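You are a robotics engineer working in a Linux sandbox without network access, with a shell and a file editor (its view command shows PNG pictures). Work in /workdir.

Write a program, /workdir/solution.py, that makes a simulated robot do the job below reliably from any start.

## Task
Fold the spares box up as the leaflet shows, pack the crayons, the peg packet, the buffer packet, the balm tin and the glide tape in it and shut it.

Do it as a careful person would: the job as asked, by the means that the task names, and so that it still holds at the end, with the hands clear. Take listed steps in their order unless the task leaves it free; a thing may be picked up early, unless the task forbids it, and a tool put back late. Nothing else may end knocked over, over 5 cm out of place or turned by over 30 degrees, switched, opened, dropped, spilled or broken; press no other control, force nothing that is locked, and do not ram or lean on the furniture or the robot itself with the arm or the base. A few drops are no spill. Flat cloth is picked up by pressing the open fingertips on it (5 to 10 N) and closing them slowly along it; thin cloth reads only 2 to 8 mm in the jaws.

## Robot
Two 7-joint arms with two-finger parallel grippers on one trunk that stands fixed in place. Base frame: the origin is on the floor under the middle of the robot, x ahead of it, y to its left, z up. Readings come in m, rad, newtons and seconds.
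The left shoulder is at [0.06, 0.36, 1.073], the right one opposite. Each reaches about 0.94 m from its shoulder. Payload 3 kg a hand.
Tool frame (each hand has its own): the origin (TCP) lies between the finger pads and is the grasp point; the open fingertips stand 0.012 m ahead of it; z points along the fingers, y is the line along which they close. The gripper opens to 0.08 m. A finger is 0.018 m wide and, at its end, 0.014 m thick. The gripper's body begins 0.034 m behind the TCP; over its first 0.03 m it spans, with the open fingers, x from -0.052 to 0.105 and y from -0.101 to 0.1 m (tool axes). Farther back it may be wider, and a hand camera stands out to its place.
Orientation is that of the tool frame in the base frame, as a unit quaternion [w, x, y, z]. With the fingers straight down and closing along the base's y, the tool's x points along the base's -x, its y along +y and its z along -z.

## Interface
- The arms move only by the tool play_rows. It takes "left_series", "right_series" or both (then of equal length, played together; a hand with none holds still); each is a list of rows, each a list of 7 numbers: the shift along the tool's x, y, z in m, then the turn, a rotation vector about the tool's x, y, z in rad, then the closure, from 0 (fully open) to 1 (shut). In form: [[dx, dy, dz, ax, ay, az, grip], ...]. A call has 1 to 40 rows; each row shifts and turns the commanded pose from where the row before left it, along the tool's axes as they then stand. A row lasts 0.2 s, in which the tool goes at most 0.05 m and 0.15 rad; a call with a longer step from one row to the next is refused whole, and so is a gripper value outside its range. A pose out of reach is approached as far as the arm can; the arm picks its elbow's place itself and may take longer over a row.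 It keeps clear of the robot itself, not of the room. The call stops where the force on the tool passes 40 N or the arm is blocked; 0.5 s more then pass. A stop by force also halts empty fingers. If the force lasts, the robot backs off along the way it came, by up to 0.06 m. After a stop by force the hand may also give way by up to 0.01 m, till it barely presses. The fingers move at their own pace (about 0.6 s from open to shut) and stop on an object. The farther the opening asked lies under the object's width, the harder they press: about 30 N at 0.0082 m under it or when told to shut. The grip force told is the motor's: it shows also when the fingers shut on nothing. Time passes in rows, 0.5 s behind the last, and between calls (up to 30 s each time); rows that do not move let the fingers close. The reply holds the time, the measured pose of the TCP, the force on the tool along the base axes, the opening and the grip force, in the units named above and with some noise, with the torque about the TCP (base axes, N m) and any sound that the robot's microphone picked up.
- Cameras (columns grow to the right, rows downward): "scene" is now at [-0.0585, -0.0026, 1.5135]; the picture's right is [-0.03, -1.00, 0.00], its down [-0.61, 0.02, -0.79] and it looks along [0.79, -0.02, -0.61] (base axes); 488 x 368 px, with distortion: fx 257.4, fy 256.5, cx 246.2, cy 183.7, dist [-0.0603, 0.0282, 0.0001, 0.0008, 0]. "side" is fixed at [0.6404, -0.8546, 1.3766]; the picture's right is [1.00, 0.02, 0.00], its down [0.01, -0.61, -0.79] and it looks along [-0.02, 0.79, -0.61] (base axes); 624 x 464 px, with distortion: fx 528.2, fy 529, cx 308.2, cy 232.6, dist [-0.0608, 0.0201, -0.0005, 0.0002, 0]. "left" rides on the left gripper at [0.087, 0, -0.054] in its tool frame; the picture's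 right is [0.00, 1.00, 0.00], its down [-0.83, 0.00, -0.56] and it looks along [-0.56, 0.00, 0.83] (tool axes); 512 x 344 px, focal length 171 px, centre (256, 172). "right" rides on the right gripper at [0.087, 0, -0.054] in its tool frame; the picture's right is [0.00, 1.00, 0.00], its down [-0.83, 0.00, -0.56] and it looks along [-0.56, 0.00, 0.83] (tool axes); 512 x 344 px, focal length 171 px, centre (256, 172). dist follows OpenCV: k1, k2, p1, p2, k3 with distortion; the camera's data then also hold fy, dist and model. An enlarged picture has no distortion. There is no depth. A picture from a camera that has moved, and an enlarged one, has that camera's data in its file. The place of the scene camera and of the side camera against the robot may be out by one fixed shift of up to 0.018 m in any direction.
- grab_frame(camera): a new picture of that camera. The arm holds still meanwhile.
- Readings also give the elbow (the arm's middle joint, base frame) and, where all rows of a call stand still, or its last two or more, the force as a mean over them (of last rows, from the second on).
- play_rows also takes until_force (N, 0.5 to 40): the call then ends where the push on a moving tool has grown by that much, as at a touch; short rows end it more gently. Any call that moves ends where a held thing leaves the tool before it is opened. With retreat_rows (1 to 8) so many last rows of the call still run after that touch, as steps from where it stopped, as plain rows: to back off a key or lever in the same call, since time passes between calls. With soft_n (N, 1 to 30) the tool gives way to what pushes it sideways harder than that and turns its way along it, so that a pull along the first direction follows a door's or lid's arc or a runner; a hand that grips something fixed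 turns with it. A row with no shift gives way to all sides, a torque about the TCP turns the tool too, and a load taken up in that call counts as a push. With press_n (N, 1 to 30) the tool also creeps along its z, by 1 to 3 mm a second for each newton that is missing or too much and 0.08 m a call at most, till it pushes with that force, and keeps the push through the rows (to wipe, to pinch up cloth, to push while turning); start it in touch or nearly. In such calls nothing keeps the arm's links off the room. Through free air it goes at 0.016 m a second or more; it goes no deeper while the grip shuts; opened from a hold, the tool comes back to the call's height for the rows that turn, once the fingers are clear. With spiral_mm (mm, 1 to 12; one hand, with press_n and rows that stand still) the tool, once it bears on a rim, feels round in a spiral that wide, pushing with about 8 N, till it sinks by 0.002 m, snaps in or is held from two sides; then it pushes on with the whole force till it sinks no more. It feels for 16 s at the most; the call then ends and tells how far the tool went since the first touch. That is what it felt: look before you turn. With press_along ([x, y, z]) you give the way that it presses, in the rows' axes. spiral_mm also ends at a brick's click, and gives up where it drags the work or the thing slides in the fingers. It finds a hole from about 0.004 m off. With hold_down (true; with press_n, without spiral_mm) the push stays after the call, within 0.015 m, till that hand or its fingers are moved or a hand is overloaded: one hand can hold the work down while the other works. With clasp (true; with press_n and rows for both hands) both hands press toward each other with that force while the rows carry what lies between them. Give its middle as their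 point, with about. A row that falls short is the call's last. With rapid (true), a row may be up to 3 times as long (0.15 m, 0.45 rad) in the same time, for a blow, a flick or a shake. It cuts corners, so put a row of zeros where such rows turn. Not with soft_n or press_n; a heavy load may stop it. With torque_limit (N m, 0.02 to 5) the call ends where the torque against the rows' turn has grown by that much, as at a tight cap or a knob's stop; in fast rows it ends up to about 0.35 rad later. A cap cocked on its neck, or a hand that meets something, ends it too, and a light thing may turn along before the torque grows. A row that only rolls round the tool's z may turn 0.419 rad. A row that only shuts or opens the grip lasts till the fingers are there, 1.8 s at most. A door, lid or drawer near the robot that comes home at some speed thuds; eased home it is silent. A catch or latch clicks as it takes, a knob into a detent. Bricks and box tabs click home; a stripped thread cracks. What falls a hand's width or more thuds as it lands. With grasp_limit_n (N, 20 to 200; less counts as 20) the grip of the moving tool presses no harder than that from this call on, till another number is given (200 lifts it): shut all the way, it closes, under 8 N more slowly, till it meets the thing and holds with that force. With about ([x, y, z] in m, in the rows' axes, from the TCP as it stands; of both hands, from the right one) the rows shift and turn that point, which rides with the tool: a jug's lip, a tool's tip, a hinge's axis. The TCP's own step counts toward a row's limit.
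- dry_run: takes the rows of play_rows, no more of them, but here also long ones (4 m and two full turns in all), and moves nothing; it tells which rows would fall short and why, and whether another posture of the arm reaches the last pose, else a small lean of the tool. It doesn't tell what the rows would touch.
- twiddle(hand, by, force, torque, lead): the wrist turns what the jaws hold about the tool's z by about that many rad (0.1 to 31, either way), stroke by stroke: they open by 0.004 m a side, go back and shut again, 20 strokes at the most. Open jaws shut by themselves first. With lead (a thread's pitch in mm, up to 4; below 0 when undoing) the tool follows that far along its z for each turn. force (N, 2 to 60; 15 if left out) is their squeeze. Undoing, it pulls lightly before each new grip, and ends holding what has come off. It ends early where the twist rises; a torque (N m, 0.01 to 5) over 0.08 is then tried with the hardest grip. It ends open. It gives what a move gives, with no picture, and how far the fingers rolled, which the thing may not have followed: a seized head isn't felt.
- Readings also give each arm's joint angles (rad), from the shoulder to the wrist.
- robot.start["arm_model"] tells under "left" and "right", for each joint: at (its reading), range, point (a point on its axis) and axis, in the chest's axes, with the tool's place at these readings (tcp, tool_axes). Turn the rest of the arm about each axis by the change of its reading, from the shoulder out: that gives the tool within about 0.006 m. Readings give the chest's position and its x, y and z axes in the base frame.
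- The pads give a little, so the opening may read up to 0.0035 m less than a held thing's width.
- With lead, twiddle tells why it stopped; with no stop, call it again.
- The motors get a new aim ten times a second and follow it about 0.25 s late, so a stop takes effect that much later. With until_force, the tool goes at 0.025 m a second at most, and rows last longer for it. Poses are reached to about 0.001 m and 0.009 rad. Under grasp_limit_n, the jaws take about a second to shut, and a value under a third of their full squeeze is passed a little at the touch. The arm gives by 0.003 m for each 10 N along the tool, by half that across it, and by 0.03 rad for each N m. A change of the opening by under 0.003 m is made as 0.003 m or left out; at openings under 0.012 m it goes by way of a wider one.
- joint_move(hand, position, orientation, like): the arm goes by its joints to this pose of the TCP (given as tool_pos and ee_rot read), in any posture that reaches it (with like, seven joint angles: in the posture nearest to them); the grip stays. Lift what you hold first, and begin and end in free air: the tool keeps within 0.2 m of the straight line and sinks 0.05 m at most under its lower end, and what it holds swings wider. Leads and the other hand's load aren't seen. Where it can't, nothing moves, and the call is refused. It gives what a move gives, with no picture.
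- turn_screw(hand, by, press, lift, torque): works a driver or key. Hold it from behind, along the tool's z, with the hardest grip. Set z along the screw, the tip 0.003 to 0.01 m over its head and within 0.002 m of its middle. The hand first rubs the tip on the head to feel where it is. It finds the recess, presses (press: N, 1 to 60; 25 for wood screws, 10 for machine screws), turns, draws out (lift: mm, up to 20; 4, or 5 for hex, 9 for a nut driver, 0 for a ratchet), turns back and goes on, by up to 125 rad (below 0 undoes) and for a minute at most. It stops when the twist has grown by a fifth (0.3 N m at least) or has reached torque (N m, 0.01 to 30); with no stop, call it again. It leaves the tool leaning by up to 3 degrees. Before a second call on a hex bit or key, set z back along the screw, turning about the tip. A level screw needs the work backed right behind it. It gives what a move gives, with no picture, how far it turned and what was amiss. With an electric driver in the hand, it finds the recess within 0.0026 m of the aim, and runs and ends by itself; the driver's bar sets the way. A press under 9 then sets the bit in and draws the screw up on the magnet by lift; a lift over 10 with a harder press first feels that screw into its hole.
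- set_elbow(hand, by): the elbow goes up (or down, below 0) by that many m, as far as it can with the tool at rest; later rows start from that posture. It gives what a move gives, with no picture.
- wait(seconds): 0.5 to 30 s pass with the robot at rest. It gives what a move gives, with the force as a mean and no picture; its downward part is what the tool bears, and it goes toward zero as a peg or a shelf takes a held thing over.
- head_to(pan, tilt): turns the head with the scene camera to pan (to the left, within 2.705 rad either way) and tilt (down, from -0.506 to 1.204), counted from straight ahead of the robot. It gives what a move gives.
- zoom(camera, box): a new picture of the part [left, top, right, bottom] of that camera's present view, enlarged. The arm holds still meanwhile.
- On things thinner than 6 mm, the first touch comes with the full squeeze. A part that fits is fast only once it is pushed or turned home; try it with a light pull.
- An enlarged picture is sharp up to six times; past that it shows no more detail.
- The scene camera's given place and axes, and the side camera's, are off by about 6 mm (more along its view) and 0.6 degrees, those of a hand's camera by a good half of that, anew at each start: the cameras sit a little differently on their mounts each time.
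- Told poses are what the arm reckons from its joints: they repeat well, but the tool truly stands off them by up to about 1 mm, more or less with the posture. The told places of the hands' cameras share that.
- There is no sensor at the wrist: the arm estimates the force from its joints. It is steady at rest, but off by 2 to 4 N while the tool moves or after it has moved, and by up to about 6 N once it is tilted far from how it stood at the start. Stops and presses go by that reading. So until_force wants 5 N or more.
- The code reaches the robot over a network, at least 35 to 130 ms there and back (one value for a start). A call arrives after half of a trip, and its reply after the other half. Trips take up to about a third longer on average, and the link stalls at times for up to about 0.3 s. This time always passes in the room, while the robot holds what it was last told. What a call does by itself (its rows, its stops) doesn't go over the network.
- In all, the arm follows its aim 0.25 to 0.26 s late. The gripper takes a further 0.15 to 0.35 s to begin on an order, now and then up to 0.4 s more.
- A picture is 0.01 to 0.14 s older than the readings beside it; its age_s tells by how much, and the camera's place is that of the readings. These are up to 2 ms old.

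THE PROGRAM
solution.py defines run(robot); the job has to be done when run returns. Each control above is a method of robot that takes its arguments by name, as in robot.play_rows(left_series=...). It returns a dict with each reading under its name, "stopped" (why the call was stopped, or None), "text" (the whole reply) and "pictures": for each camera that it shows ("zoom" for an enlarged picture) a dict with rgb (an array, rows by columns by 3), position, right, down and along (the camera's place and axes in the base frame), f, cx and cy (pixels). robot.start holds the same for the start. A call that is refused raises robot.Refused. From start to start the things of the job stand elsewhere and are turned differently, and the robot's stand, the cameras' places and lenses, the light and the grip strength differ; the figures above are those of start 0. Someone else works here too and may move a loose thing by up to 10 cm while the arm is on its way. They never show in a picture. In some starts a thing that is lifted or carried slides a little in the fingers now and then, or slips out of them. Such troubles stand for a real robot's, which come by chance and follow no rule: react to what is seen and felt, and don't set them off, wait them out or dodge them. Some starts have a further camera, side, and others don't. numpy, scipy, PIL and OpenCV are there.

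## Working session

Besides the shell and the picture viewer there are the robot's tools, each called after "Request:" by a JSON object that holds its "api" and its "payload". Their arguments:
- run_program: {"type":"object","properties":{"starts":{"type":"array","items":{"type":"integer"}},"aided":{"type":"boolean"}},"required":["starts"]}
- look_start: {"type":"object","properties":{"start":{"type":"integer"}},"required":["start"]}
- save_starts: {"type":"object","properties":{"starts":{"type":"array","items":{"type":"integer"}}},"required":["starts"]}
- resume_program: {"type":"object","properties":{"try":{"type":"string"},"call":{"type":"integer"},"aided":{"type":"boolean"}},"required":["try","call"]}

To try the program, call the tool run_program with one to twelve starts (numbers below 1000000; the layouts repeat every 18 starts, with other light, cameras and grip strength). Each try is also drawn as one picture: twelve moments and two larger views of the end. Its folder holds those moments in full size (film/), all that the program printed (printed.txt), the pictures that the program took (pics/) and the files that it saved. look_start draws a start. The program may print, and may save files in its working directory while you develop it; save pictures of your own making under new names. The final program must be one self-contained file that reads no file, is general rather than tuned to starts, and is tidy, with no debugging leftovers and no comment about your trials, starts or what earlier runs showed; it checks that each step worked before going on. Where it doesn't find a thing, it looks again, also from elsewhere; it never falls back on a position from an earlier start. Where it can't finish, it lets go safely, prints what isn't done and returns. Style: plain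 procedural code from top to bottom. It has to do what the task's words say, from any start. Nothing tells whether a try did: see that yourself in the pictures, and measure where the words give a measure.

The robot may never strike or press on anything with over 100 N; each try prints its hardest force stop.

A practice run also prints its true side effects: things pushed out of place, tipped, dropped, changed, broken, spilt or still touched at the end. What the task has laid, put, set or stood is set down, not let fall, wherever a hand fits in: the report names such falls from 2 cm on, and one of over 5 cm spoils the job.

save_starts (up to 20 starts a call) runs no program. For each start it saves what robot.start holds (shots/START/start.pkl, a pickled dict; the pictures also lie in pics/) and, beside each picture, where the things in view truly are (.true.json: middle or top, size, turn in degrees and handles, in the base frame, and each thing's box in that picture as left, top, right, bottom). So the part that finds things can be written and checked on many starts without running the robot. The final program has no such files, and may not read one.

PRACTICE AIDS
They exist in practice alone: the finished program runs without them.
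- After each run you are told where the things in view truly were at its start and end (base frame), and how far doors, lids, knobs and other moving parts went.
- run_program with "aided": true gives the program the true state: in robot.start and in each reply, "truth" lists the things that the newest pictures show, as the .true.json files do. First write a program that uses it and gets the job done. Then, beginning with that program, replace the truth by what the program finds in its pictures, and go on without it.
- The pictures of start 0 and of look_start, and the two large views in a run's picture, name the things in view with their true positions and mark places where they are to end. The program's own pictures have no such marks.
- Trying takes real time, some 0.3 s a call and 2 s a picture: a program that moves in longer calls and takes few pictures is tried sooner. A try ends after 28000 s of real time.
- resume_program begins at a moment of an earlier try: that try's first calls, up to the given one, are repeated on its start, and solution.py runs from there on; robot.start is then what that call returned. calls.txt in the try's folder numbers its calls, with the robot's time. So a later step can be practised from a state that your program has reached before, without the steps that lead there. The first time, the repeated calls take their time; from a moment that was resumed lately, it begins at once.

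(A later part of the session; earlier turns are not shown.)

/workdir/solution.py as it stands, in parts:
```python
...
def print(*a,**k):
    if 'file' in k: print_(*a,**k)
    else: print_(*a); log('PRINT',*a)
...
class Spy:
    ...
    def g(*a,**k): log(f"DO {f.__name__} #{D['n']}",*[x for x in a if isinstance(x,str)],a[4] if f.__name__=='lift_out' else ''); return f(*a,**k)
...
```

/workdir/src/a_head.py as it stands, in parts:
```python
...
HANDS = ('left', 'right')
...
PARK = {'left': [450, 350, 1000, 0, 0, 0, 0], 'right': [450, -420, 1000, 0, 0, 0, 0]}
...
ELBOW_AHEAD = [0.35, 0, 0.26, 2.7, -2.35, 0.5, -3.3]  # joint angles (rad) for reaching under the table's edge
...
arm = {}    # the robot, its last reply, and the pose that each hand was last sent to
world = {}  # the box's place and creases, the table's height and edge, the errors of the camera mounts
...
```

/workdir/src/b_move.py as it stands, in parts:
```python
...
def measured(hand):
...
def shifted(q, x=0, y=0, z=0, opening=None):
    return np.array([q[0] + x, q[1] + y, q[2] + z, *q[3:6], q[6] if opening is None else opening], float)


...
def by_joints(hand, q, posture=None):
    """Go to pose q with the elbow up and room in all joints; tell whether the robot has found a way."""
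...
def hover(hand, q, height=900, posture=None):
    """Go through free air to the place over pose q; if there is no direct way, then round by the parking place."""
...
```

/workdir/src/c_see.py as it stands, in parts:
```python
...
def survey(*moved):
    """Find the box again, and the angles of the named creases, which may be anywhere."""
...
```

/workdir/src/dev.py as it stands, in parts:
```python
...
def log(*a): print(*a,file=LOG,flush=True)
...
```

```bash
cd /workdir && n=$(ls runs | sort | tail -1); cat runs/$n/log.txt | sed -e 's/ STATE.*//' -e 's/  */ /g' | cut -c1-200 | head -48
```

```text
STEP folding the near side #121
.#122 hover>by_joints L z248.0 w80.0 q[-31 -26 33 153 18 51 -13] F [-1. -0. -1.] [ 0. 1. -0.] eFf-14 sF88 eFb-15
.#123 hover>grip R z208.1 w0.0 q[ 11 23 -2 102 3 67 8] F [-1. 0. -1.] [ 0. 1. -0.] 
.#124 hover>by_joints R z147.8 w0.0 q[ 19 -6 10 158 -141 22 -196] F [-1. 1. -1.] [2. 2. 0.] 
CHECK right fold_near 391 414 [-0.5 -0.2 0.2]
.#126 fold_near_side>fold_near R z-28.7 w0.0 q[ 17 30 14 150 -154 50 -182] F [ 1. 2. -1.] [ 1. 1. -1.] 
.#127 hover>grip L z248.3 w69.9 q[-31 -26 33 153 18 51 -13] F [ 1. 2. -1.] [ 1. 0. -1.] 
.#128 hover>by_joints L z148.0 w69.9 q[ 38 41 1 84 -4 53 -137] F [1. 1. 2.] [ 2. 1. -1.] 
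CHECK left hold 289 314 [ 0.6 -1.4 -0.1]
.#130 fold_near>hold L z15.4 w69.9 q[ 38 54 0 82 -3 41 -137] F [ 1. 3. -2.] [ 2. 1. -1.] 
.#131 fold_near>hold L z6.3 w69.9 q[ 38 55 1 81 -3 41 -137] F [-1. 0. -2.] [ 2. 1. -1.] 
.#132 fold_near>hold L z4.3 w69.9 q[ 38 56 1 81 -4 41 -137] F [-2. 2. 11.] [ 2. 1. -1.] 
.#133 fold_near>hold L z4.2 w69.9 q[ 38 56 1 81 -4 41 -137] F [-1. 1. 15.] [ 2. 1. -1.] 
.#134 fold_near>hold L z4.2 w69.9 q[ 38 56 1 81 -4 41 -137] F [-2. 3. 21.] [ 2. 1. -1.] 
.#135 fold_near_side>fold_near R z29.3 w0.0 q[ 14 25 12 138 -154 34 -189] F [-0. 2. 21.] [-6. 1. -3.] sN125
.#136 fold_near_side>fold_near R z27.1 w0.0 q[ 12 28 12 134 -153 32 -191] F [ 5. 0. 19.] [-15. -1. 4.] sN141 eNf-11 eNb-11
.#137 fold_near>crease_for R z24.5 w0.0 q[ 12 28 12 134 -154 32 -191] F [ 6. 0. 20.] [-16. 0. 10.] sN146 eNf-23 eNb-23
.#138 fold_near>crease_for R z23.3 w0.0 q[ 12 28 12 134 -154 32 -191] F [ 6. 0. 20.] [-17. -1. 10.] sN148 eNf-32 eNb-32
.#139 fold_near>crease_for R z22.1 w0.0 q[ 12 29 12 134 -154 32 -191] F [ 6. 0. 20.] [-16. -1. 9.] sN151 eNf-42 eNb-42
.#140 crease_for>wait F [ 6. 0. 20.] [-15. -0. 9.] eNb-46
.#141 fold_near_side>fold_near R z25.7 w0.0 q[ 14 23 13 145 -153 39 -186] F [ 4. 1. 20.] [2. 2. 1.] sN90 eNf-22 eNb-24
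.#142 fold_near>rise L z148.1 w69.9 q[ 38 40 1 86 -3 52 -138] F [ 0. 1. -2.] [ 3. 2. -1.] 
.#143 fold_near_side>fold_near L z198.1 w69.9 q[ 31 27 1 100 -3 50 -144] F [-0. 1. -0.] [ 2. 2. -1.] 
.#144 fold_near_side>fold_near R z25.0 w0.0 q[ 15 21 14 149 -153 40 -185] F [-1. 1. 0.] [ 3. 2. -1.] 
.#145 fold_near>rise R z148.4 w0.0 q[ 14 -2 13 152 -142 21 -196] F [ 1. -0. 0.] [ 1. 1. -2.] wF22
.#146 hover>grip R z148.3 w80.0 q[ 15 -2 13 152 -142 21 -196] F [1. 0. 0.] [ 0. 1. -2.] 
.#147 hover>by_joints R z207.8 w80.0 q[ 10 22 -1 103 3 67 8] F [-0. 2. -0.] [ 1. -0. -0.] 
.#148 hover>grip L z198.2 w80.0 q[ 31 27 1 100 -3 51 -144] F [-0. 2. -1.] [ 1. -0. -0.] 
.#149 hover>by_joints L z208.5 w80.0 q[20 28 1 93 4 69 19] F [ 0. 1. -2.] [ 1. -1. -1.] 
SEE #151 True 645/648 2s [ 603.4 -118.9 3. ] err[ 1.2 -1. -0.1] sN=90 sF=88 eNf=-22 eFf=-14 eNb=-24 eFb=-15 wF=22 in=82
STEP folding the front ears #151
.#152 hover>by_joints R z247.9 w80.0 q[-38 -24 29 152 15 50 -20] F [-2. 2. 1.] [1. 2. 0.] 
.#153 hover>grip L z208.1 w56.0 q[20 28 1 93 4 69 19] F [-1. 2. 0.] [2. 2. 0.] 
.#154 hover>by_joints L z148.3 w56.0 q[ 25 21 1 119 23 35 -80] F [ 3. 1. -0.] [0. 2. 0.] 
CHECK left hold 311 352 [-0.1 -0.7 -0.2]
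.#156 fold_ears>hold L z17.4 w56.0 q[ 21 37 6 116 28 22 -87] F [-1. 1. -1.] [ 2. 1. -1.] 
.#157 fold_ears>hold L z8.2 w56.0 q[ 21 39 6 116 28 21 -87] F [0. 1. 0.] [ 2. 1. -1.] 
.#158 fold_ears>hold L z5.5 w56.0 q[ 21 39 6 116 28 20 -87] F [-2. 0. 13.] [ 2. 1. -1.] 
.#159 fold_ears>hold L z5.4 w56.0 q[ 21 39 6 116 28 20 -87] F [ 0. -0. 19.] [ 2. 1. -1.] 
.#160 fold_ears>hold L z5.3 w56.0 q[ 21 39 6 116 28 20 -87] F [-1. 0. 23.] [ 2. 1. -1.] 
.#161 hover>grip R z247.7 w0.0 q[-38 -24 29 152 15 50 -20] F [-1. -0. 23.] [0. 1. 0.] 
.#162 hover>by_joints R z148.5 w0.0 q[ 10 32 1 99 0 51 -87] F [-1. 1. 23.] [ 1. -0. 0.] 
CHECK right fold_ear 265 322 [-0.1 1.4 -0.1]
.#164 fold_ears>fold_ear R z95.8 w43.8 q[ 9 37 1 99 -1 46 -87] F [-1. 0. 23.] [1. 2. 1.] 
.#165 fold_ears>fold_ear R z25.7 w43.8 q[ 9 45 1 98 -1 40 -87] F [-2. 0. 23.] [0. 1. 1.] 
.#166 fold_ear>grip R z25.2 w2.9 q[ 9 45 1 98 -1 39 -87] F [-1. 0. 23.] [0. 0. 0.] eFf-5
.#167 fold_ears>fold_ear R z26.9 w3.2 q[ 41 47 -26 99 29 43 56] F [-0. -0. 23.] [-8. -0. 2.] eFf147
.#168 fold_ear>wait F [ 0. -0. 22.] [-7. -0. 1.] 
```

```bash
cd /workdir && ./R 113_start116 'folding the near side' vis <<'E'
arm['left'][5] = -180
arm.update({hand: measured(hand) for hand in HANDS})
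world.update({'near side': 90, 'near front ear': -19, 'near back ear': -19})
survey('near side')
E
```

```text
113_start116 121
```

Request:
{"api": "resume_program", "payload": {"try": "113_start116", "call": 145, "aided": true}}

```text
start 116: the program ran to its end; ended at 291 s after 5 calls; force stops 0; side effects: none; picture: runs/122_start116/film.png
truly, at the start (base frame, m): spares box middle [0.689, -0.125, 0.741], turned 0.0 degrees; crayons middle [0.799, 0.299, 0.749], turned 0.0 degrees; spares box inside top [0.689, -0.123, 0.743], turned 0.0 degrees; peg packet middle [0.828, 0.232, 0.75], turned -95.0 degrees; buffer packet middle [0.6, -0.415, 0.749], turned -76.0 degrees; balm tin middle [0.715, -0.413, 0.75], turned -80.0 degrees; glide tape middle [0.825, -0.359, 0.749], turned -87.0 degrees; spares box left lid wing middle [0.576, 0.097, 0.741], turned to 0.0 degrees (shut 90.0, open 0.0); spares box left back ear middle [0.566, -0.013, 0.741], turned to 0.0 degrees (shut 90.0, open 0.0); spares box left front ear middle [0.567, -0.238, 0.741], turned to -0.0 degrees (shut 90.0, open 0.0); spares box left side middle [0.566, -0.125, 0.741], turned to 0.0 degrees (shut 90.0, open 0.0); spares box lid middle [0.688, 0.094, 0.741], turned to 0.0 degrees (shut 90.0, open 0.0); spares box back wall middle [0.688, -0.013, 0.741], turned to -0.0 degrees (shut 90.0, open 0.0); spares box lid flap middle [0.687, 0.197, 0.741], turned to 0.0 degrees (shut 90.0, open 0.0); spares box inner wall middle [0.689, -0.294, 0.741], turned to -0.0 degrees (shut 90.0, open 0.0); spares box wall top middle [0.689, -0.266, 0.741], turned to -0.0 degrees (shut 90.0, open 0.0)
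truly, at the end (base frame, m): spares box middle [0.602, -0.117, 0.742], turned 3.0 degrees; crayons middle [0.799, 0.299, 0.749], turned 0.0 degrees; spares box inside top [0.602, -0.116, 0.743], turned 3.0 degrees; peg packet middle [0.828, 0.232, 0.75], turned -95.0 degrees; buffer packet middle [0.6, -0.415, 0.749], turned -76.0 degrees; balm tin middle [0.715, -0.413, 0.75], turned -80.0 degrees; glide tape middle [0.825, -0.359, 0.749], turned -87.0 degrees; spares box right front ear middle [0.713, -0.223, 0.767], turned to -14.1 degrees (shut 90.0, open 0.0); spares box right lid wing middle [0.699, 0.111, 0.749], turned to 21.8 degrees (shut 90.0, open 0.0); spares box wall top middle [0.61, -0.258, 0.742], turned to -0.0 degrees (shut 90.0, open 0.0); spares box inner wall middle [0.612, -0.287, 0.742], turned to -0.0 degrees (shut 90.0, open 0.0); spares box front wall middle [0.608, -0.229, 0.742], turned to 0.1 degrees (shut 90.0, open 0.0); spares box lid middle [0.589, 0.102, 0.742], turned to -0.0 degrees (shut 90.0, open 0.0); spares box right back ear middle [0.7, -0.001, 0.767], turned to -14.9 degrees (shut 90.0, open 0.0); spares box lid flap middle [0.583, 0.204, 0.742], turned to 0.0 degrees (shut 90.0, open 0.0); spares box left front ear middle [0.501, -0.234, 0.767], turned to -22.5 degrees (shut 90.0, open 0.0)
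truly, parts that move: spares box left lid wing turns from 90 (shut) to 0 (open) degrees: 0 at the start, 0 to 0 on the way, 0 at the end; spares box left back ear turns from 90 (shut) to 0 (open) degrees: 0 at the start, -46.8 to 0 on the way, -24.5 at the end; spares box left front ear turns from 90 (shut) to 0 (open) degrees: -0 at the start, -43.1 to -0 on the way, -22.5 at the end; spares box left side turns from 90 (shut) to 0 (open) degrees: 0 at the start, 0 to 151.3 on the way, 89.8 at the end; spares box lid turns from 90 (shut) to 0 (open) degrees: 0 at the start, 0 to 0 on the way, -0 at the end; spares box back wall turns from 90 (shut) to 0 (open) degrees: -0 at the start, -0 to 0.1 on the way, 0 at the end; spares box lid flap turns from 90 (shut) to 0 (open) degrees: 0 at the start, 0 to 0 on the way, 0 at the end; spares box inner wall turns from 90 (shut) to 0 (open) degrees: -0 at the start, -0 to -0 on the way, -0 at the end
```

```bash
cd /workdir && n=$(ls runs | sort | tail -1); cat runs/$n/log.txt | sed -e 's/ STATE.*//' -e 's/  */ /g' | cut -c1-200 | head -48
```

```text
.#122 hover>by_joints R z208.6 w80.0 q[ 10 22 -1 103 3 67 8] F [-2. 0. -1.] [-0. -2. -0.] eFb-15 eFf-14 eNb-24 sF88
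.#123 hover>grip L z197.8 w80.0 q[ 31 25 2 103 -6 47 -141] F [-2. 0. -1.] [-0. -2. -0.] 
.#124 hover>by_joints L z207.9 w80.0 q[21 28 -1 93 5 70 19] F [ 1. 1. -1.] [ 1. -0. -0.] wF22 eNf-22
SEE #126 True 644/647 2s [ 602.6 -118.1 3.3] err[ 0.8 -0.9 -0.1] sN=90 sF=88 eNf=-22 eFf=-14 eNb=-24 eFb=-15 wF=22 in=81
```

```bash
cd /workdir && ./R 113_start116 'folding the near side' vis <<'E'
arm['left'][5] = -180
arm.update({hand: measured(hand) for hand in HANDS})
start = arm['right'].copy(); rng = np.random.default_rng(0)
for k in range(20):
    hover('right', [652.1675971625488 + rng.normal() * 3 * (k > 0), -259.9491470424768 + rng.normal() * 3 * (k > 0), 960, -12, 0, 0, 80])
    hover('right', shifted(start, *rng.normal(size=3) * [2, 2, 0]), posture=ELBOW_AHEAD)
log('PARK', by_joints('right', shifted(PARK['right'], opening=80)))
E
```

```text
113_start116 121
```

Request:
{"api": "resume_program", "payload": {"try": "113_start116", "call": 145, "aided": true}}

```text
start 116: the program ran to its end; ended at 510 s after 43 calls; force stops 0; side effects: none; picture: runs/123_start116/film.png
truly, at the start (base frame, m): spares box middle [0.689, -0.125, 0.741], turned 0.0 degrees; crayons middle [0.799, 0.299, 0.749], turned 0.0 degrees; spares box inside top [0.689, -0.123, 0.743], turned 0.0 degrees; peg packet middle [0.828, 0.232, 0.75], turned -95.0 degrees; buffer packet middle [0.6, -0.415, 0.749], turned -76.0 degrees; balm tin middle [0.715, -0.413, 0.75], turned -80.0 degrees; glide tape middle [0.825, -0.359, 0.749], turned -87.0 degrees; spares box left lid wing middle [0.576, 0.097, 0.741], turned to 0.0 degrees (shut 90.0, open 0.0); spares box left back ear middle [0.566, -0.013, 0.741], turned to 0.0 degrees (shut 90.0, open 0.0);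 spares box left front ear middle [0.567, -0.238, 0.741], turned to -0.0 degrees (shut 90.0, open 0.0); spares box left side middle [0.566, -0.125, 0.741], turned to 0.0 degrees (shut 90.0, open 0.0); spares box lid middle [0.688, 0.094, 0.741], turned to 0.0 degrees (shut 90.0, open 0.0); spares box back wall middle [0.688, -0.013, 0.741], turned to -0.0 degrees (shut 90.0, open 0.0); spares box lid flap middle [0.687, 0.197, 0.741], turned to 0.0 degrees (shut 90.0, open 0.0); spares box inner wall middle [0.689, -0.294, 0.741], turned to -0.0 degrees (shut 90.0, open 0.0); spares box wall top middle [0.689, -0.266, 0.741], turned to -0.0 degrees (shut 90.0, open 0.0)
truly, at the end (base frame, m): spares box middle [0.602, -0.117, 0.742], turned 3.0 degrees; crayons middle [0.799, 0.299, 0.749], turned 0.0 degrees; spares box inside top [0.602, -0.116, 0.743], turned 3.0 degrees; peg packet middle [0.828, 0.232, 0.75], turned -95.0 degrees; buffer packet middle [0.6, -0.415, 0.749], turned -76.0 degrees; balm tin middle [0.715, -0.413, 0.75], turned -80.0 degrees; glide tape middle [0.825, -0.359, 0.749], turned -87.0 degrees; spares box right back ear middle [0.7, -0.001, 0.767], turned to -14.9 degrees (shut 90.0, open 0.0); spares box back wall middle [0.595, -0.005, 0.742], turned to 0.0 degrees (shut 90.0, open 0.0); spares box left back ear middle [0.487, -0.015, 0.767], turned to -24.5 degrees (shut 90.0, open 0.0); spares box right side middle [0.699, -0.112, 0.767], turned to 87.6 degrees (shut 90.0, open 0.0); spares box lid middle [0.589, 0.102, 0.742], turned to -0.0 degrees (shut 90.0, open 0.0); spares box right lid wing middle [0.699, 0.111, 0.749], turned to 21.8 degrees (shut 90.0, open 0.0); spares box left side middle [0.505, -0.123, 0.767], turned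 to 89.8 degrees (shut 90.0, open 0.0); spares box left lid wing middle [0.477, 0.098, 0.742], turned to 0.0 degrees (shut 90.0, open 0.0); spares box lid flap middle [0.583, 0.204, 0.742], turned to 0.0 degrees (shut 90.0, open 0.0)
truly, parts that move: spares box left lid wing turns from 90 (shut) to 0 (open) degrees: 0 at the start, 0 to 0 on the way, 0 at the end; spares box left back ear turns from 90 (shut) to 0 (open) degrees: 0 at the start, -24.5 to 0 on the way, -24.5 at the end; spares box left front ear turns from 90 (shut) to 0 (open) degrees: -0 at the start, -22.5 to -0 on the way, -22.5 at the end; spares box left side turns from 90 (shut) to 0 (open) degrees: 0 at the start, 0 to 89.8 on the way, 89.8 at the end; spares box lid turns from 90 (shut) to 0 (open) degrees: 0 at the start, 0 to 0 on the way, -0 at the end; spares box back wall turns from 90 (shut) to 0 (open) degrees: -0 at the start, -0 to -0 on the way, 0 at the end; spares box lid flap turns from 90 (shut) to 0 (open) degrees: 0 at the start, 0 to 0 on the way, 0 at the end; spares box inner wall turns from 90 (shut) to 0 (open) degrees: -0 at the start, -0 to -0 on the way, -0 at the end
```

```bash
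cd /workdir && n=$(ls runs | sort | tail -1); cat runs/$n/log.txt | sed -e 's/ STATE.*//' -e 's/  */ /g' | cut -c1-110 | head -60
```

```text
.#122 hover>by_joints R z207.4 w80.0 q[ 9 22 0 103 2 67 8] F [0. 0. 0.] [-0. -2. 1.] eFb-15 eFf-14 eNb-24 sF88
.#123 hover>by_joints R z147.8 w80.0 q[ 18 -1 9 152 -142 22 -196] F [ 0. 0. -1.] [ 2. 3. -2.] sN90 eNf-22 wF22
.#124 hover>by_joints R z208.0 w80.0 q[ 8 22 1 103 2 67 9] F [-1. 2. -1.] [ 0. -1. -1.] 
.#125 hover>by_joints R z147.6 w80.0 q[ 17 -1 10 152 -142 21 -196] F [ 0. 2. -1.] [1. 3. 0.] 
.#126 hover>by_joints R z207.6 w80.0 q[ 8 22 2 103 1 67 9] F [-2. 0. -1.] [ 0. -1. -1.] 
.#127 hover>by_joints R z148.3 w80.0 q[ 17 -3 10 153 -142 22 -195] F [ 0. -1. -2.] [ 3. 1. -2.] 
.#128 hover>by_joints R z208.0 w80.0 q[ 8 22 1 104 2 66 8] F [-0. 1. -2.] [-0. -2. 1.] 
.#129 hover>by_joints R z148.3 w80.0 q[ 21 -2 6 152 -142 22 -196] F [-0. 0. -2.] [ 2. 1. -1.] 
.#130 hover>by_joints R z208.2 w80.0 q[ 11 22 -1 103 2 67 8] F [-1. 0. -1.] [ 1. -1. -1.] 
.#131 hover>by_joints R z147.8 w80.0 q[ 19 -2 8 152 -142 22 -197] F [ 0. -1. -0.] [ 2. 1. -1.] 
.#132 hover>by_joints R z208.5 w80.0 q[ 8 22 1 103 2 67 8] F [ 2. 1. -0.] [ 0. -0. 0.] 
#133 REFUSED joint_move it found no way there; nothing moved {'hand': 'right', 'position': [0.4491565492474831
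.#134 hover>by_joints R z248.2 w80.0 q[-38 -24 29 152 15 50 -21] F [-2. 3. -1.] [1. 1. 1.] 
.#135 hover>by_joints R z148.1 w80.0 q[ 4 -2 24 153 -143 22 -195] F [-0. 2. 0.] [ 0. 2. -1.] 
.#136 hover>by_joints R z207.5 w80.0 q[ 9 22 0 104 2 66 8] F [-0. 2. 0.] [-0. -1. -1.] 
.#137 hover>by_joints R z148.0 w80.0 q[ 18 -2 10 152 -142 22 -196] F [-0. 2. -1.] [ 2. 1. -2.] 
.#138 hover>by_joints R z208.1 w80.0 q[ 9 22 -1 103 2 67 8] F [ 1. 2. -2.] [-0. -1. -1.] 
.#139 hover>by_joints R z147.5 w80.0 q[ 19 -2 8 152 -141 22 -197] F [ 0. 1. -1.] [ 2. 0. -2.] 
.#140 hover>by_joints R z208.2 w80.0 q[ 9 22 1 104 2 67 9] F [ 0. 1. -1.] [-0. 1. 0.] 
.#141 hover>by_joints R z148.1 w80.0 q[ 17 -1 10 152 -142 21 -197] F [0. 2. 0.] [ 2. 2. -3.] 
.#142 hover>by_joints R z208.0 w80.0 q[ 10 22 -1 103 3 67 8] F [-2. 0. -1.] [-0. 1. -0.] 
.#143 hover>by_joints R z148.4 w80.0 q[ 17 -1 10 151 -141 21 -197] F [ 0. 0. -0.] [ 2. 0. -1.] 
.#144 hover>by_joints R z208.5 w80.0 q[ 10 22 -1 103 3 67 8] F [ 0. 2. -1.] [-0. -1. -1.] 
.#145 hover>by_joints R z147.6 w80.0 q[ 18 -2 9 152 -141 22 -197] F [-1. 2. -1.] [ 2. 1. -2.] 
.#146 hover>by_joints R z208.1 w80.0 q[ 8 22 1 103 2 67 8] F [-2. 2. -1.] [ 0. -1. -0.] 
.#147 hover>by_joints R z148.3 w80.0 q[ 17 -2 10 152 -142 22 -197] F [-0. 2. -1.] [ 2. 2. -1.] 
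.#148 hover>by_joints R z207.6 w80.0 q[ 9 22 0 104 2 66 8] F [-0. -1. -1.] [ 0. -1. -1.] 
.#149 hover>by_joints R z147.9 w80.0 q[ 23 -1 3 152 -142 21 -197] F [ 2. -0. 0.] [4. 1. 0.] 
.#150 hover>by_joints R z208.5 w80.0 q[ 12 22 -3 103 3 67 8] F [ 0. 1. -1.] [ 0. -0. -2.] 
.#151 hover>by_joints R z147.7 w80.0 q[ 19 -1 9 152 -142 21 -197] F [ 1. 2. -2.] [ 2. 2. -1.] 
.#152 hover>by_joints R z207.9 w80.0 q[ 8 22 1 103 2 67 8] F [-1. 2. -2.] [-0. -0. -2.] 
.#153 hover>by_joints R z148.1 w80.0 q[ 17 -2 10 152 -142 22 -197] F [-1. 1. -2.] [ 2. 2. -3.] 
.#154 hover>by_joints R z207.8 w80.0 q[ 9 22 0 104 2 67 8] F [ 2. 3. -2.] [ 0. -2. -0.] 
.#155 hover>by_joints R z148.1 w80.0 q[ 18 -1 9 152 -142 22 -196] F [-0. 2. 0.] [ 2. 0. -2.] 
.#156 hover>by_joints R z208.5 w80.0 q[ 8 22 1 103 1 67 8] F [ 1. 0. -0.] [ 0. -1. -1.] 
.#157 hover>by_joints R z147.6 w80.0 q[ 17 -2 10 153 -142 22 -196] F [-0. -0. -1.] [ 1. 1. -1.] 
.#158 hover>by_joints R z207.7 w80.0 q[ 8 23 2 103 1 67 9] F [ 0. -0. -2.] [ 1. 0. -0.] 
.#159 hover>by_joints R z148.2 w80.0 q[ 17 -1 10 152 -142 21 -197] F [-0. 0. -1.] [ 3. 3. -2.] 
.#160 hover>by_joints R z207.9 w80.0 q[ 9 22 1 103 2 67 9] F [-0. 1. -1.] [-0. -1. 0.] 
.#161 hover>by_joints R z147.7 w80.0 q[ 18 -2 10 153 -142 22 -196] F [-1. 1. -1.] [ 2. 1. -0.] 
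.#162 hover>by_joints R z207.4 w80.0 q[ 8 23 1 102 1 67 8] F [-0. 0. -1.] [ 1. 0. -0.] 
.#163 hover>by_joints R z147.8 w80.0 q[ 17 -2 10 153 -143 22 -196] F [-1. 0. -2.] [ 1. 3. -3.] 
.#164 by_joints R z248.1 w80.0 q[-37 -24 29 152 14 50 -20] F [-0. 0. -2.] [ 0. 0. -1.] 
PARK True
```

```bash
cd /workdir && rm -rf w/src_124 && cp -r src w/src_124 && ./B final && python3 - <<'E'
import ast,collections,builtins
s=open('solution.py').read(); t=ast.parse(s)
loads=collections.Counter(n.id for n in ast.walk(t) if isinstance(n,ast.Name) and isinstance(n.ctx,ast.Load))
top=set()
for n in t.body:
    if isinstance(n,ast.FunctionDef): top.add(n.name)
    elif isinstance(n,(ast.Import,ast.ImportFrom)): top|={a.asname or a.name for a in n.names}
    elif isinstance(n,ast.ClassDef): top.add(n.name)
    else: top|={m.id for m in ast.walk(n) if isinstance(m,ast.Name) and isinstance(m.ctx,ast.Store)}
print('unused top',[n for n in top if not loads[n]])
for f in t.body:
    if isinstance(f,ast.FunctionDef):
        st={n.id for n in ast.walk(f) if isinstance(n,ast.Name) and isinstance(n.ctx,ast.Store)}|{a.arg for a in ast.walk(f) if isinstance(a,ast.arg)}|{g.name for g in ast.walk(f) if isinstance(g,ast.FunctionDef) and g is not f}|{h.name for h in ast.walk(f) if isinstance(h,ast.ExceptHandler) and h.name}
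        ld={n.id for n in ast.walk(f) if isinstance(n,ast.Name) and isinstance(n.ctx,ast.Load)}
        if st-ld-{'_'}: print(f.name,'unused',st-ld-{'_'})
        und=ld-st-top-set(dir(builtins))
        if und: print(f.name,'undefined',und)
print(len(s.splitlines()),'lines; longest',max(map(len,s.splitlines())))
E
```

```text
unused top ['run']
visible_rims unused {'facing'}
1543 lines; longest 137
```

Request:
{"api": "run_program", "payload": {"starts": [126,127,128,129,130,131,132,133,134,135,136,137]}}

```text
start 126: the program ran to its end; ended at 1294 s after 732 calls; force stops 0; side effects: none; picture: runs/124_start126/film.png
truly, at the start (base frame, m): spares box middle [0.691, -0.08, 0.741], turned -2.0 degrees; crayons middle [0.697, 0.306, 0.749], turned -9.0 degrees; spares box inside top [0.691, -0.079, 0.743], turned -2.0 degrees; peg packet middle [0.783, 0.339, 0.75], turned -107.0 degrees; buffer packet middle [0.624, -0.387, 0.749], turned -107.0 degrees; balm tin middle [0.729, -0.398, 0.75], turned -85.0 degrees; glide tape middle [0.924, -0.276, 0.749], turned -65.0 degrees; spares box inner wall middle [0.687, -0.25, 0.741], turned to -0.0 degrees (shut 90.0, open 0.0); spares box left lid wing middle [0.586, 0.145, 0.741], turned to 0.0 degrees (shut 90.0, open 0.0); spares box wall top middle [0.687, -0.221, 0.741], turned to -0.0 degrees (shut 90.0, open 0.0); spares box left front ear middle [0.566, -0.189, 0.741], turned to -0.0 degrees (shut 90.0, open 0.0); spares box front wall middle [0.688, -0.193, 0.741], turned to -0.0 degrees (shut 90.0, open 0.0); spares box left back ear middle [0.572, 0.035, 0.741], turned to 0.0 degrees (shut 90.0, open 0.0); spares box lid middle [0.697, 0.139, 0.741], turned to 0.0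 degrees (shut 90.0, open 0.0); spares box back wall middle [0.694, 0.032, 0.741], turned to -0.0 degrees (shut 90.0, open 0.0); spares box lid flap middle [0.7, 0.241, 0.741], turned to 0.0 degrees (shut 90.0, open 0.0)
truly, at the end (base frame, m): spares box middle [0.644, -0.122, 0.741], turned 2.0 degrees; crayons middle [0.602, -0.067, 0.752], turned 2.0 degrees; spares box inside top [0.644, -0.12, 0.743], turned 2.0 degrees; peg packet middle [0.68, -0.065, 0.753], turned -178.0 degrees; buffer packet middle [0.637, -0.148, 0.752], turned -95.0 degrees; balm tin middle [0.59, -0.138, 0.753], turned -83.0 degrees; glide tape middle [0.702, -0.137, 0.752], turned -3.0 degrees; spares box wall top middle [0.647, -0.205, 0.793], turned to 79.7 degrees (shut 90.0, open 0.0); spares box front wall middle [0.647, -0.208, 0.767], turned to 89.6 degrees (shut 90.0, open 0.0); spares box lid flap middle [0.647, -0.197, 0.771], turned to 87.1 degrees (shut 90.0, open 0.0); spares box inner wall middle [0.647, -0.201, 0.769], turned to 99.4 degrees (shut 90.0, open 0.0); spares box right front ear middle [0.714, -0.202, 0.767], turned to 89.6 degrees (shut 90.0, open 0.0); spares box left front ear middle [0.58, -0.207, 0.766], turned to 89.6 degrees (shut 90.0, open 0.0); spares box lid middle [0.644, -0.114, 0.792], turned to 92.6 degrees (shut 90.0, open 0.0); spares box back wall middle [0.641, -0.034, 0.767], turned to 87.5 degrees (shut 90.0, open 0.0); spares box right back ear middle [0.708, -0.036, 0.767], turned to 89.5 degrees (shut 90.0, open 0.0)
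truly, parts that move: spares box inner wall turns from 90 (shut) to 0 (open) degrees: -0 at the start, -0 to 110.2 on the way, 99.4 at the end; spares box left lid wing turns from 90 (shut) to 0 (open) degrees: 0 at the start, 0 to 155.2 on the way, 92.5 at the end; spares box wall top turns from 90 (shut) to 0 (open) degrees: -0 at the start, -0.2 to 98.5 on the way, 79.7 at the end; spares box left front ear turns from 90 (shut) to 0 (open) degrees: -0 at the start, -42.5 to 146.5 on the way, 89.6 at the end; spares box front wall turns from 90 (shut) to 0 (open) degrees: -0 at the start, -0 to 90.5 on the way, 89.6 at the end; spares box left back ear turns from 90 (shut) to 0 (open) degrees: 0 at the start, -43.7 to 145.4 on the way, 89.5 at the end; spares box lid turns from 90 (shut) to 0 (open) degrees: 0 at the start, 0 to 92.7 on the way, 92.6 at the end; spares box back wall turns from 90 (shut) to 0 (open) degrees: -0 at the start, -0.2 to 90.5 on the way, 87.5 at the end
Broke off while shutting the lid: something in the box has moved

start 127: the program ran to its end; ended at 1200 s after 656 calls; force stops 0; side effects: none; picture: runs/124_start127/film.png
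truly, at the start (base frame, m): spares box middle [0.689, -0.085, 0.741], turned -9.0 degrees; crayons middle [0.694, 0.361, 0.749], turned -16.0 degrees; spares box inside top [0.69, -0.083, 0.743], turned -9.0 degrees; peg packet middle [0.845, 0.332, 0.75], turned -101.0 degrees; buffer packet middle [0.605, -0.398, 0.749], turned -88.0 degrees; balm tin middle [0.724, -0.396, 0.75], turned -78.0 degrees; glide tape middle [0.859, -0.374, 0.749], turned -84.0 degrees; spares box left lid wing middle [0.615, 0.153, 0.741], turned to 0.0 degrees (shut 90.0, open 0.0); spares box left front ear middle [0.551, -0.176, 0.741], turned to -0.0 degrees (shut 90.0, open 0.0); spares box inner wall middle [0.662, -0.252, 0.741], turned to -0.0 degrees (shut 90.0, open 0.0); spares box left back ear middle [0.587, 0.045, 0.741], turned to 0.0 degrees (shut 90.0, open 0.0); spares box wall top middle [0.666, -0.224, 0.741], turned to -0.0 degrees (shut 90.0, open 0.0); spares box lid middle [0.725, 0.131, 0.741], turned to 0.0 degrees (shut 90.0, open 0.0); spares box front wall middle [0.671, -0.196, 0.741], turned to -0.0 degrees (shut 90.0, open 0.0); spares box back wall middle [0.708, 0.026, 0.741], turned to -0.0 degrees (shut 90.0, open 0.0); spares box lid flap middle [0.742, 0.232, 0.741], turned to 0.0 degrees (shut 90.0, open 0.0)
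truly, at the end (base frame, m): spares box middle [0.647, -0.12, 0.741], turned 1.0 degrees; crayons middle [0.605, -0.064, 0.752], turned 1.0 degrees; spares box inside top [0.647, -0.119, 0.743], turned 1.0 degrees; peg packet middle [0.683, -0.063, 0.753], turned -179.0 degrees; buffer packet middle [0.647, -0.145, 0.752], turned -88.0 degrees; balm tin middle [0.59, -0.134, 0.753], turned -78.0 degrees; glide tape middle [0.703, -0.135, 0.752], turned -82.0 degrees; spares box wall top middle [0.648, -0.204, 0.793], turned to 79.8 degrees (shut 90.0, open 0.0); spares box front wall middle [0.648, -0.207, 0.767], turned to 89.5 degrees (shut 90.0, open 0.0); spares box lid flap middle [0.648, -0.195, 0.771], turned to 87.0 degrees (shut 90.0, open 0.0); spares box inner wall middle [0.648, -0.2, 0.769], turned to 99.3 degrees (shut 90.0, open 0.0); spares box right front ear middle [0.715, -0.203, 0.766], turned to 89.6 degrees (shut 90.0, open 0.0); spares box left front ear middle [0.581, -0.205, 0.767], turned to 89.6 degrees (shut 90.0, open 0.0); spares box lid middle [0.647, -0.113, 0.792], turned to 92.7 degrees (shut 90.0, open 0.0); spares box back wall middle [0.645, -0.033, 0.767], turned to 87.5 degrees (shut 90.0, open 0.0); spares box right lid wing middle [0.738, -0.115, 0.772], turned to 93.3 degrees (shut 90.0, open 0.0)
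truly, parts that move: spares box left lid wing turns from 90 (shut) to 0 (open) degrees: 0 at the start, 0 to 155.5 on the way, 92 at the end; spares box left front ear turns from 90 (shut) to 0 (open) degrees: -0 at the start, -36.4 to 145.8 on the way, 89.6 at the end; spares box inner wall turns from 90 (shut) to 0 (open) degrees: -0 at the start, -0 to 104.5 on the way, 99.3 at the end; spares box left back ear turns from 90 (shut) to 0 (open) degrees: 0 at the start, -36.4 to 146.2 on the way, 89.5 at the end; spares box wall top turns from 90 (shut) to 0 (open) degrees: -0 at the start, -0.1 to 98.2 on the way, 79.8 at the end; spares box lid turns from 90 (shut) to 0 (open) degrees: 0 at the start, 0 to 93.2 on the way, 92.7 at the end; spares box front wall turns from 90 (shut) to 0 (open) degrees: -0 at the start, -0.1 to 90.5 on the way, 89.5 at the end; spares box back wall turns from 90 (shut) to 0 (open) degrees: -0 at the start, -0.2 to 90.5 on the way, 87.5 at the end
Broke off while packing the peg packet: it is not in the jaws
Broke off while packing the peg packet: stopped in row 1 (left hand): the held thing left the tool; the commanded pose is now the measured one

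start 128: the program ran to its end; ended at 1127 s after 611 calls; force stops 0; side effects: none; picture: runs/124_start128/film.png
truly, at the start (base frame, m): spares box middle [0.697, -0.125, 0.741], turned 2.0 degrees; crayons middle [0.639, 0.299, 0.749], turned 6.0 degrees; spares box inside top [0.697, -0.123, 0.743], turned 2.0 degrees; peg packet middle [0.811, 0.279, 0.75], turned -116.0 degrees; buffer packet middle [0.607, -0.393, 0.749], turned -69.0 degrees; balm tin middle [0.718, -0.372, 0.75], turned -72.0 degrees; glide tape middle [0.816, -0.428, 0.749], turned -102.0 degrees; spares box left lid wing middle [0.579, 0.094, 0.741], turned to 0.0 degrees (shut 90.0, open 0.0); spares box left front ear middle [0.578, -0.241, 0.741], turned to -0.0 degrees (shut 90.0, open 0.0); spares box lid flap middle [0.688, 0.197, 0.741], turned to 0.0 degrees (shut 90.0, open 0.0); spares box left back ear middle [0.572, -0.017, 0.741], turned to 0.0 degrees (shut 90.0, open 0.0); spares box lid middle [0.691, 0.094, 0.741], turned to 0.0 degrees (shut 90.0, open 0.0); spares box inner wall middle [0.702, -0.294, 0.741], turned to -0.0 degrees (shut 90.0, open 0.0); spares box wall top middle [0.701, -0.266, 0.741], turned to -0.0 degrees (shut 90.0, open 0.0); spares box front wall middle [0.7, -0.237, 0.741], turned to -0.0 degrees (shut 90.0, open 0.0); spares box left side middle [0.575, -0.128, 0.741], turned to 0.0 degrees (shut 90.0, open 0.0)
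truly, at the end (base frame, m): spares box middle [0.646, -0.122, 0.741], turned 1.0 degrees; crayons middle [0.605, -0.065, 0.752], turned 0.0 degrees; spares box inside top [0.646, -0.12, 0.743], turned 1.0 degrees; peg packet middle [0.681, -0.066, 0.753], turned -179.0 degrees; buffer packet middle [0.645, -0.146, 0.752], turned -90.0 degrees; balm tin middle [0.59, -0.135, 0.753], turned -72.0 degrees; glide tape middle [0.701, -0.136, 0.752], turned -103.0 degrees; spares box wall top middle [0.647, -0.206, 0.793], turned to 79.6 degrees (shut 90.0, open 0.0); spares box front wall middle [0.647, -0.209, 0.767], turned to 89.5 degrees (shut 90.0, open 0.0); spares box inner wall middle [0.647, -0.202, 0.769], turned to 99.4 degrees (shut 90.0, open 0.0); spares box lid flap middle [0.647, -0.197, 0.77], turned to 86.8 degrees (shut 90.0, open 0.0); spares box right front ear middle [0.714, -0.205, 0.767], turned to 89.6 degrees (shut 90.0, open 0.0); spares box left front ear middle [0.58, -0.206, 0.767], turned to 89.6 degrees (shut 90.0, open 0.0); spares box lid middle [0.646, -0.115, 0.792], turned to 92.9 degrees (shut 90.0, open 0.0); spares box back wall middle [0.645, -0.034, 0.767], turned to 87.6 degrees (shut 90.0, open 0.0); spares box right lid wing middle [0.737, -0.117, 0.772], turned to 92.4 degrees (shut 90.0, open 0.0)
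truly, parts that move: spares box left lid wing turns from 90 (shut) to 0 (open) degrees: 0 at the start, 0 to 157.1 on the way, 93.1 at the end; spares box left front ear turns from 90 (shut) to 0 (open) degrees: -0 at the start, -33.7 to 146.2 on the way, 89.6 at the end; spares box lid flap turns from 90 (shut) to 0 (open) degrees: 0 at the start, 0 to 118.8 on the way, 86.8 at the end; spares box left back ear turns from 90 (shut) to 0 (open) degrees: 0 at the start, -33.6 to 145.7 on the way, 89.4 at the end; spares box lid turns from 90 (shut) to 0 (open) degrees: 0 at the start, 0 to 93.1 on the way, 92.9 at the end; spares box inner wall turns from 90 (shut) to 0 (open) degrees: -0 at the start, -0 to 109.7 on the way, 99.4 at the end; spares box wall top turns from 90 (shut) to 0 (open) degrees: -0 at the start, -0.1 to 98.5 on the way, 79.6 at the end; spares box front wall turns from 90 (shut) to 0 (open) degrees: -0 at the start, -0.1 to 90.5 on the way, 89.5 at the end
Broke off while packing the peg packet: it is not in the jaws

start 129: the program ran to its end; ended at 1077 s after 578 calls; force stops 0; side effects: none; picture: runs/124_start129/film.png
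truly, at the start (base frame, m): spares box middle [0.704, -0.096, 0.741], turned 10.0 degrees; crayons middle [0.773, 0.361, 0.749], turned -9.0 degrees; spares box inside top [0.703, -0.094, 0.743], turned 10.0 degrees; peg packet middle [0.825, 0.271, 0.75], turned -44.0 degrees; buffer packet middle [0.599, -0.388, 0.749], turned -117.0 degrees; balm tin middle [0.735, -0.393, 0.75], turned -52.0 degrees; glide tape middle [0.938, -0.289, 0.749], turned -115.0 degrees; spares box left lid wing middle [0.555, 0.104, 0.741], turned to 0.0 degrees (shut 90.0, open 0.0); spares box lid middle [0.666, 0.12, 0.741], turned to 0.0 degrees (shut 90.0, open 0.0); spares box left back ear middle [0.564, -0.007, 0.741], turned to 0.0 degrees (shut 90.0, open 0.0); spares box lid flap middle [0.648, 0.221, 0.741], turned to 0.0 degrees (shut 90.0, open 0.0); spares box back wall middle [0.684, 0.015, 0.741], turned to -0.0 degrees (shut 90.0, open 0.0); spares box left front ear middle [0.603, -0.228, 0.741], turned to -0.0 degrees (shut 90.0, open 0.0); spares box right lid wing middle [0.776, 0.142, 0.741], turned to 0.0 degrees (shut 90.0, open 0.0); spares box left side middle [0.583, -0.117, 0.741], turned to 0.0 degrees (shut 90.0, open 0.0); spares box right back ear middle [0.805, 0.035, 0.741], turned to 0.0 degrees (shut 90.0, open 0.0)
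truly, at the end (base frame, m): spares box middle [0.645, -0.122, 0.741], turned 1.0 degrees; crayons middle [0.608, -0.068, 0.752], turned 2.0 degrees; spares box inside top [0.645, -0.12, 0.743], turned 1.0 degrees; peg packet middle [0.685, -0.068, 0.753], turned 1.0 degrees; buffer packet middle [0.648, -0.148, 0.752], turned -89.0 degrees; balm tin middle [0.592, -0.139, 0.753], turned -52.0 degrees; glide tape middle [0.703, -0.137, 0.752], turned -114.0 degrees; spares box wall top middle [0.646, -0.206, 0.793], turned to 79.6 degrees (shut 90.0, open 0.0); spares box front wall middle [0.647, -0.209, 0.767], turned to 89.6 degrees (shut 90.0, open 0.0); spares box lid flap middle [0.646, -0.197, 0.77], turned to 86.9 degrees (shut 90.0, open 0.0); spares box inner wall middle [0.646, -0.202, 0.769], turned to 99.4 degrees (shut 90.0, open 0.0); spares box right front ear middle [0.713, -0.204, 0.767], turned to 89.6 degrees (shut 90.0, open 0.0); spares box left front ear middle [0.58, -0.207, 0.766], turned to 89.6 degrees (shut 90.0, open 0.0); spares box lid middle [0.645, -0.115, 0.792], turned to 92.8 degrees (shut 90.0, open 0.0); spares box back wall middle [0.644, -0.034, 0.767], turned to 87.6 degrees (shut 90.0, open 0.0); spares box right lid wing middle [0.736, -0.117, 0.772], turned to 92.7 degrees (shut 90.0, open 0.0)
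truly, parts that move: spares box left lid wing turns from 90 (shut) to 0 (open) degrees: 0 at the start, 0 to 155.9 on the way, 92.9 at the end; spares box lid turns from 90 (shut) to 0 (open) degrees: 0 at the start, 0 to 92.9 on the way, 92.8 at the end; spares box left back ear turns from 90 (shut) to 0 (open) degrees: 0 at the start, -47.2 to 146.1 on the way, 89.5 at the end; spares box lid flap turns from 90 (shut) to 0 (open) degrees: 0 at the start, 0 to 120.7 on the way, 86.9 at the end; spares box back wall turns from 90 (shut) to 0 (open) degrees: -0 at the start, -0.1 to 90.5 on the way, 87.6 at the end; spares box left front ear turns from 90 (shut) to 0 (open) degrees: -0 at the start, -43.6 to 146.1 on the way, 89.6 at the end; spares box right lid wing turns from 90 (shut) to 0 (open) degrees: 0 at the start, 0 to 155.5 on the way, 92.7 at the end; spares box left side turns from 90 (shut) to 0 (open) degrees: 0 at the start, 0 to 151.4 on the way, 91.5 at the end

start 130: the program ran to its end; ended at 1097 s after 581 calls; force stops 0; side effects: none; picture: runs/124_start130/film.png
truly, at the start (base frame, m): spares box middle [0.715, -0.099, 0.741], turned 2.0 degrees; crayons middle [0.679, 0.3, 0.749], turned 12.0 degrees; spares box inside top [0.715, -0.097, 0.743], turned 2.0 degrees; peg packet middle [0.84, 0.289, 0.75], turned -74.0 degrees; buffer packet middle [0.594, -0.396, 0.749], turned -84.0 degrees; balm tin middle [0.715, -0.377, 0.75], turned -99.0 degrees; glide tape middle [0.896, -0.306, 0.749], turned -77.0 degrees; spares box left front ear middle [0.597, -0.215, 0.741], turned to -0.0 degrees (shut 90.0, open 0.0); spares box left lid wing middle [0.595, 0.12, 0.741], turned to 0.0 degrees (shut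 90.0, open 0.0); spares box inner wall middle [0.721, -0.268, 0.741], turned to -0.0 degrees (shut 90.0, open 0.0); spares box wall top middle [0.72, -0.24, 0.741], turned to -0.0 degrees (shut 90.0, open 0.0); spares box front wall middle [0.719, -0.211, 0.741], turned to -0.0 degrees (shut 90.0, open 0.0); spares box lid flap middle [0.703, 0.223, 0.741], turned to 0.0 degrees (shut 90.0, open 0.0); spares box left back ear middle [0.589, 0.009, 0.741], turned to 0.0 degrees (shut 90.0, open 0.0); spares box lid middle [0.707, 0.121, 0.741], turned to 0.0 degrees (shut 90.0, open 0.0); spares box left side middle [0.593, -0.103, 0.741], turned to 0.0 degrees (shut 90.0, open 0.0)
truly, at the end (base frame, m): spares box middle [0.647, -0.118, 0.741], turned 2.0 degrees; crayons middle [0.606, -0.063, 0.752], turned 2.0 degrees; spares box inside top [0.647, -0.117, 0.743], turned 2.0 degrees; peg packet middle [0.683, -0.062, 0.753], turned 2.0 degrees; buffer packet middle [0.649, -0.141, 0.752], turned -87.0 degrees; balm tin middle [0.592, -0.135, 0.753], turned -97.0 degrees; glide tape middle [0.703, -0.132, 0.752], turned -75.0 degrees; spares box wall top middle [0.65, -0.202, 0.793], turned to 79.6 degrees (shut 90.0, open 0.0); spares box front wall middle [0.65, -0.205, 0.767], turned to 89.6 degrees (shut 90.0, open 0.0); spares box inner wall middle [0.65, -0.198, 0.769], turned to 99.5 degrees (shut 90.0, open 0.0); spares box lid flap middle [0.649, -0.194, 0.769], turned to 86.5 degrees (shut 90.0, open 0.0); spares box right front ear middle [0.716, -0.199, 0.766], turned to 89.6 degrees (shut 90.0, open 0.0); spares box left front ear middle [0.583, -0.204, 0.767], turned to 89.6 degrees (shut 90.0, open 0.0); spares box lid middle [0.647, -0.111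, 0.791], turned to 93.3 degrees (shut 90.0, open 0.0); spares box back wall middle [0.644, -0.031, 0.767], turned to 87.6 degrees (shut 90.0, open 0.0); spares box right back ear middle [0.711, -0.033, 0.766], turned to 89.5 degrees (shut 90.0, open 0.0)
truly, parts that move: spares box left front ear turns from 90 (shut) to 0 (open) degrees: -0 at the start, -42.1 to 147.1 on the way, 89.6 at the end; spares box left lid wing turns from 90 (shut) to 0 (open) degrees: 0 at the start, 0 to 157.9 on the way, 94.1 at the end; spares box inner wall turns from 90 (shut) to 0 (open) degrees: -0 at the start, -0 to 109.7 on the way, 99.5 at the end; spares box wall top turns from 90 (shut) to 0 (open) degrees: -0 at the start, -0.1 to 98.5 on the way, 79.6 at the end; spares box front wall turns from 90 (shut) to 0 (open) degrees: -0 at the start, -0.2 to 90.5 on the way, 89.6 at the end; spares box lid flap turns from 90 (shut) to 0 (open) degrees: 0 at the start, 0 to 125.1 on the way, 86.5 at the end; spares box left back ear turns from 90 (shut) to 0 (open) degrees: 0 at the start, -46.4 to 144.7 on the way, 89.5 at the end; spares box lid turns from 90 (shut) to 0 (open) degrees: 0 at the start, -0.1 to 93.5 on the way, 93.3 at the end

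start 131: the program ran to its end; ended at 1148 s after 625 calls; force stops 0; side effects: none; picture: runs/124_start131/film.png
truly, at the start (base frame, m): spares box middle [0.726, -0.127, 0.741], turned 12.0 degrees; crayons middle [0.643, 0.333, 0.749], turned -36.0 degrees; spares box inside top [0.726, -0.126, 0.743], turned 12.0 degrees; peg packet middle [0.83, 0.302, 0.75], turned -84.0 degrees; buffer packet middle [0.633, -0.42, 0.749], turned -123.0 degrees; balm tin middle [0.726, -0.42, 0.75], turned -57.0 degrees; glide tape middle [0.836, -0.411, 0.749], turned -99.0 degrees; spares box left front ear middle [0.63, -0.262, 0.741], turned to -0.0 degrees (shut 90.0, open 0.0); spares box inner wall middle [0.761, -0.293, 0.741], turned to -0.0 degrees (shut 90.0, open 0.0); spares box left side middle [0.607, -0.152, 0.741], turned to 0.0 degrees (shut 90.0, open 0.0); spares box wall top middle [0.755, -0.265, 0.741], turned to -0.0 degrees (shut 90.0, open 0.0); spares box front wall middle [0.749, -0.237, 0.741], turned to -0.0 degrees (shut 90.0, open 0.0); spares box lid middle [0.681, 0.087, 0.741], turned to 0.0 degrees (shut 90.0, open 0.0); spares box lid flap middle [0.66, 0.188, 0.741], turned to 0.0 degrees (shut 90.0, open 0.0); spares box left lid wing middle [0.571, 0.068, 0.741], turned to 0.0 degrees (shut 90.0, open 0.0); spares box right lid wing middle [0.79, 0.114, 0.741], turned to 0.0 degrees (shut 90.0, open 0.0)
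truly, at the end (base frame, m): spares box middle [0.644, -0.115, 0.741], turned 2.0 degrees; crayons middle [0.603, -0.062, 0.752], turned 0.0 degrees; spares box inside top [0.644, -0.114, 0.743], turned 2.0 degrees; peg packet middle [0.68, -0.061, 0.753], turned 2.0 degrees; buffer packet middle [0.642, -0.138, 0.752], turned -89.0 degrees; balm tin middle [0.587, -0.133, 0.753], turned -56.0 degrees; glide tape middle [0.7, -0.132, 0.752], turned -98.0 degrees; spares box wall top middle [0.646, -0.199, 0.793], turned to 82.6 degrees (shut 90.0, open 0.0); spares box front wall middle [0.646, -0.202, 0.767], turned to 89.5 degrees (shut 90.0, open 0.0); spares box inner wall middle [0.646, -0.195, 0.768], turned to 96.5 degrees (shut 90.0, open 0.0); spares box lid flap middle [0.646, -0.19, 0.769], turned to 86.6 degrees (shut 90.0, open 0.0); spares box right front ear middle [0.713, -0.197, 0.767], turned to 89.6 degrees (shut 90.0, open 0.0); spares box left front ear middle [0.579, -0.2, 0.767], turned to 89.6 degrees (shut 90.0, open 0.0); spares box lid middle [0.644, -0.108, 0.791], turned to 93.2 degrees (shut 90.0, open 0.0); spares box back wall middle [0.641, -0.028, 0.767], turned to 87.6 degrees (shut 90.0, open 0.0); spares box right back ear middle [0.709, -0.03, 0.767], turned to 89.5 degrees (shut 90.0, open 0.0)
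truly, parts that move: spares box left front ear turns from 90 (shut) to 0 (open) degrees: -0 at the start, -41.6 to 146.8 on the way, 89.6 at the end; spares box inner wall turns from 90 (shut) to 0 (open) degrees: -0 at the start, -0 to 109.5 on the way, 96.5 at the end; spares box left side turns from 90 (shut) to 0 (open) degrees: 0 at the start, 0 to 150.2 on the way, 90.8 at the end; spares box wall top turns from 90 (shut) to 0 (open) degrees: -0 at the start, -0.2 to 98.5 on the way, 82.6 at the end; spares box front wall turns from 90 (shut) to 0 (open) degrees: -0 at the start, -0 to 90.5 on the way, 89.5 at the end; spares box lid turns from 90 (shut) to 0 (open) degrees: 0 at the start, -0.1 to 93.3 on the way, 93.2 at the end; spares box lid flap turns from 90 (shut) to 0 (open) degrees: 0 at the start, 0 to 121.1 on the way, 86.6 at the end; spares box left lid wing turns from 90 (shut) to 0 (open) degrees: 0 at the start, 0 to 155.8 on the way, 92.6 at the end
Broke off while packing the crayons: it is not in the jaws

start 132: the program ran to its end; ended at 1170 s after 620 calls; force stops 0; side effects: none; picture: runs/124_start132/film.png
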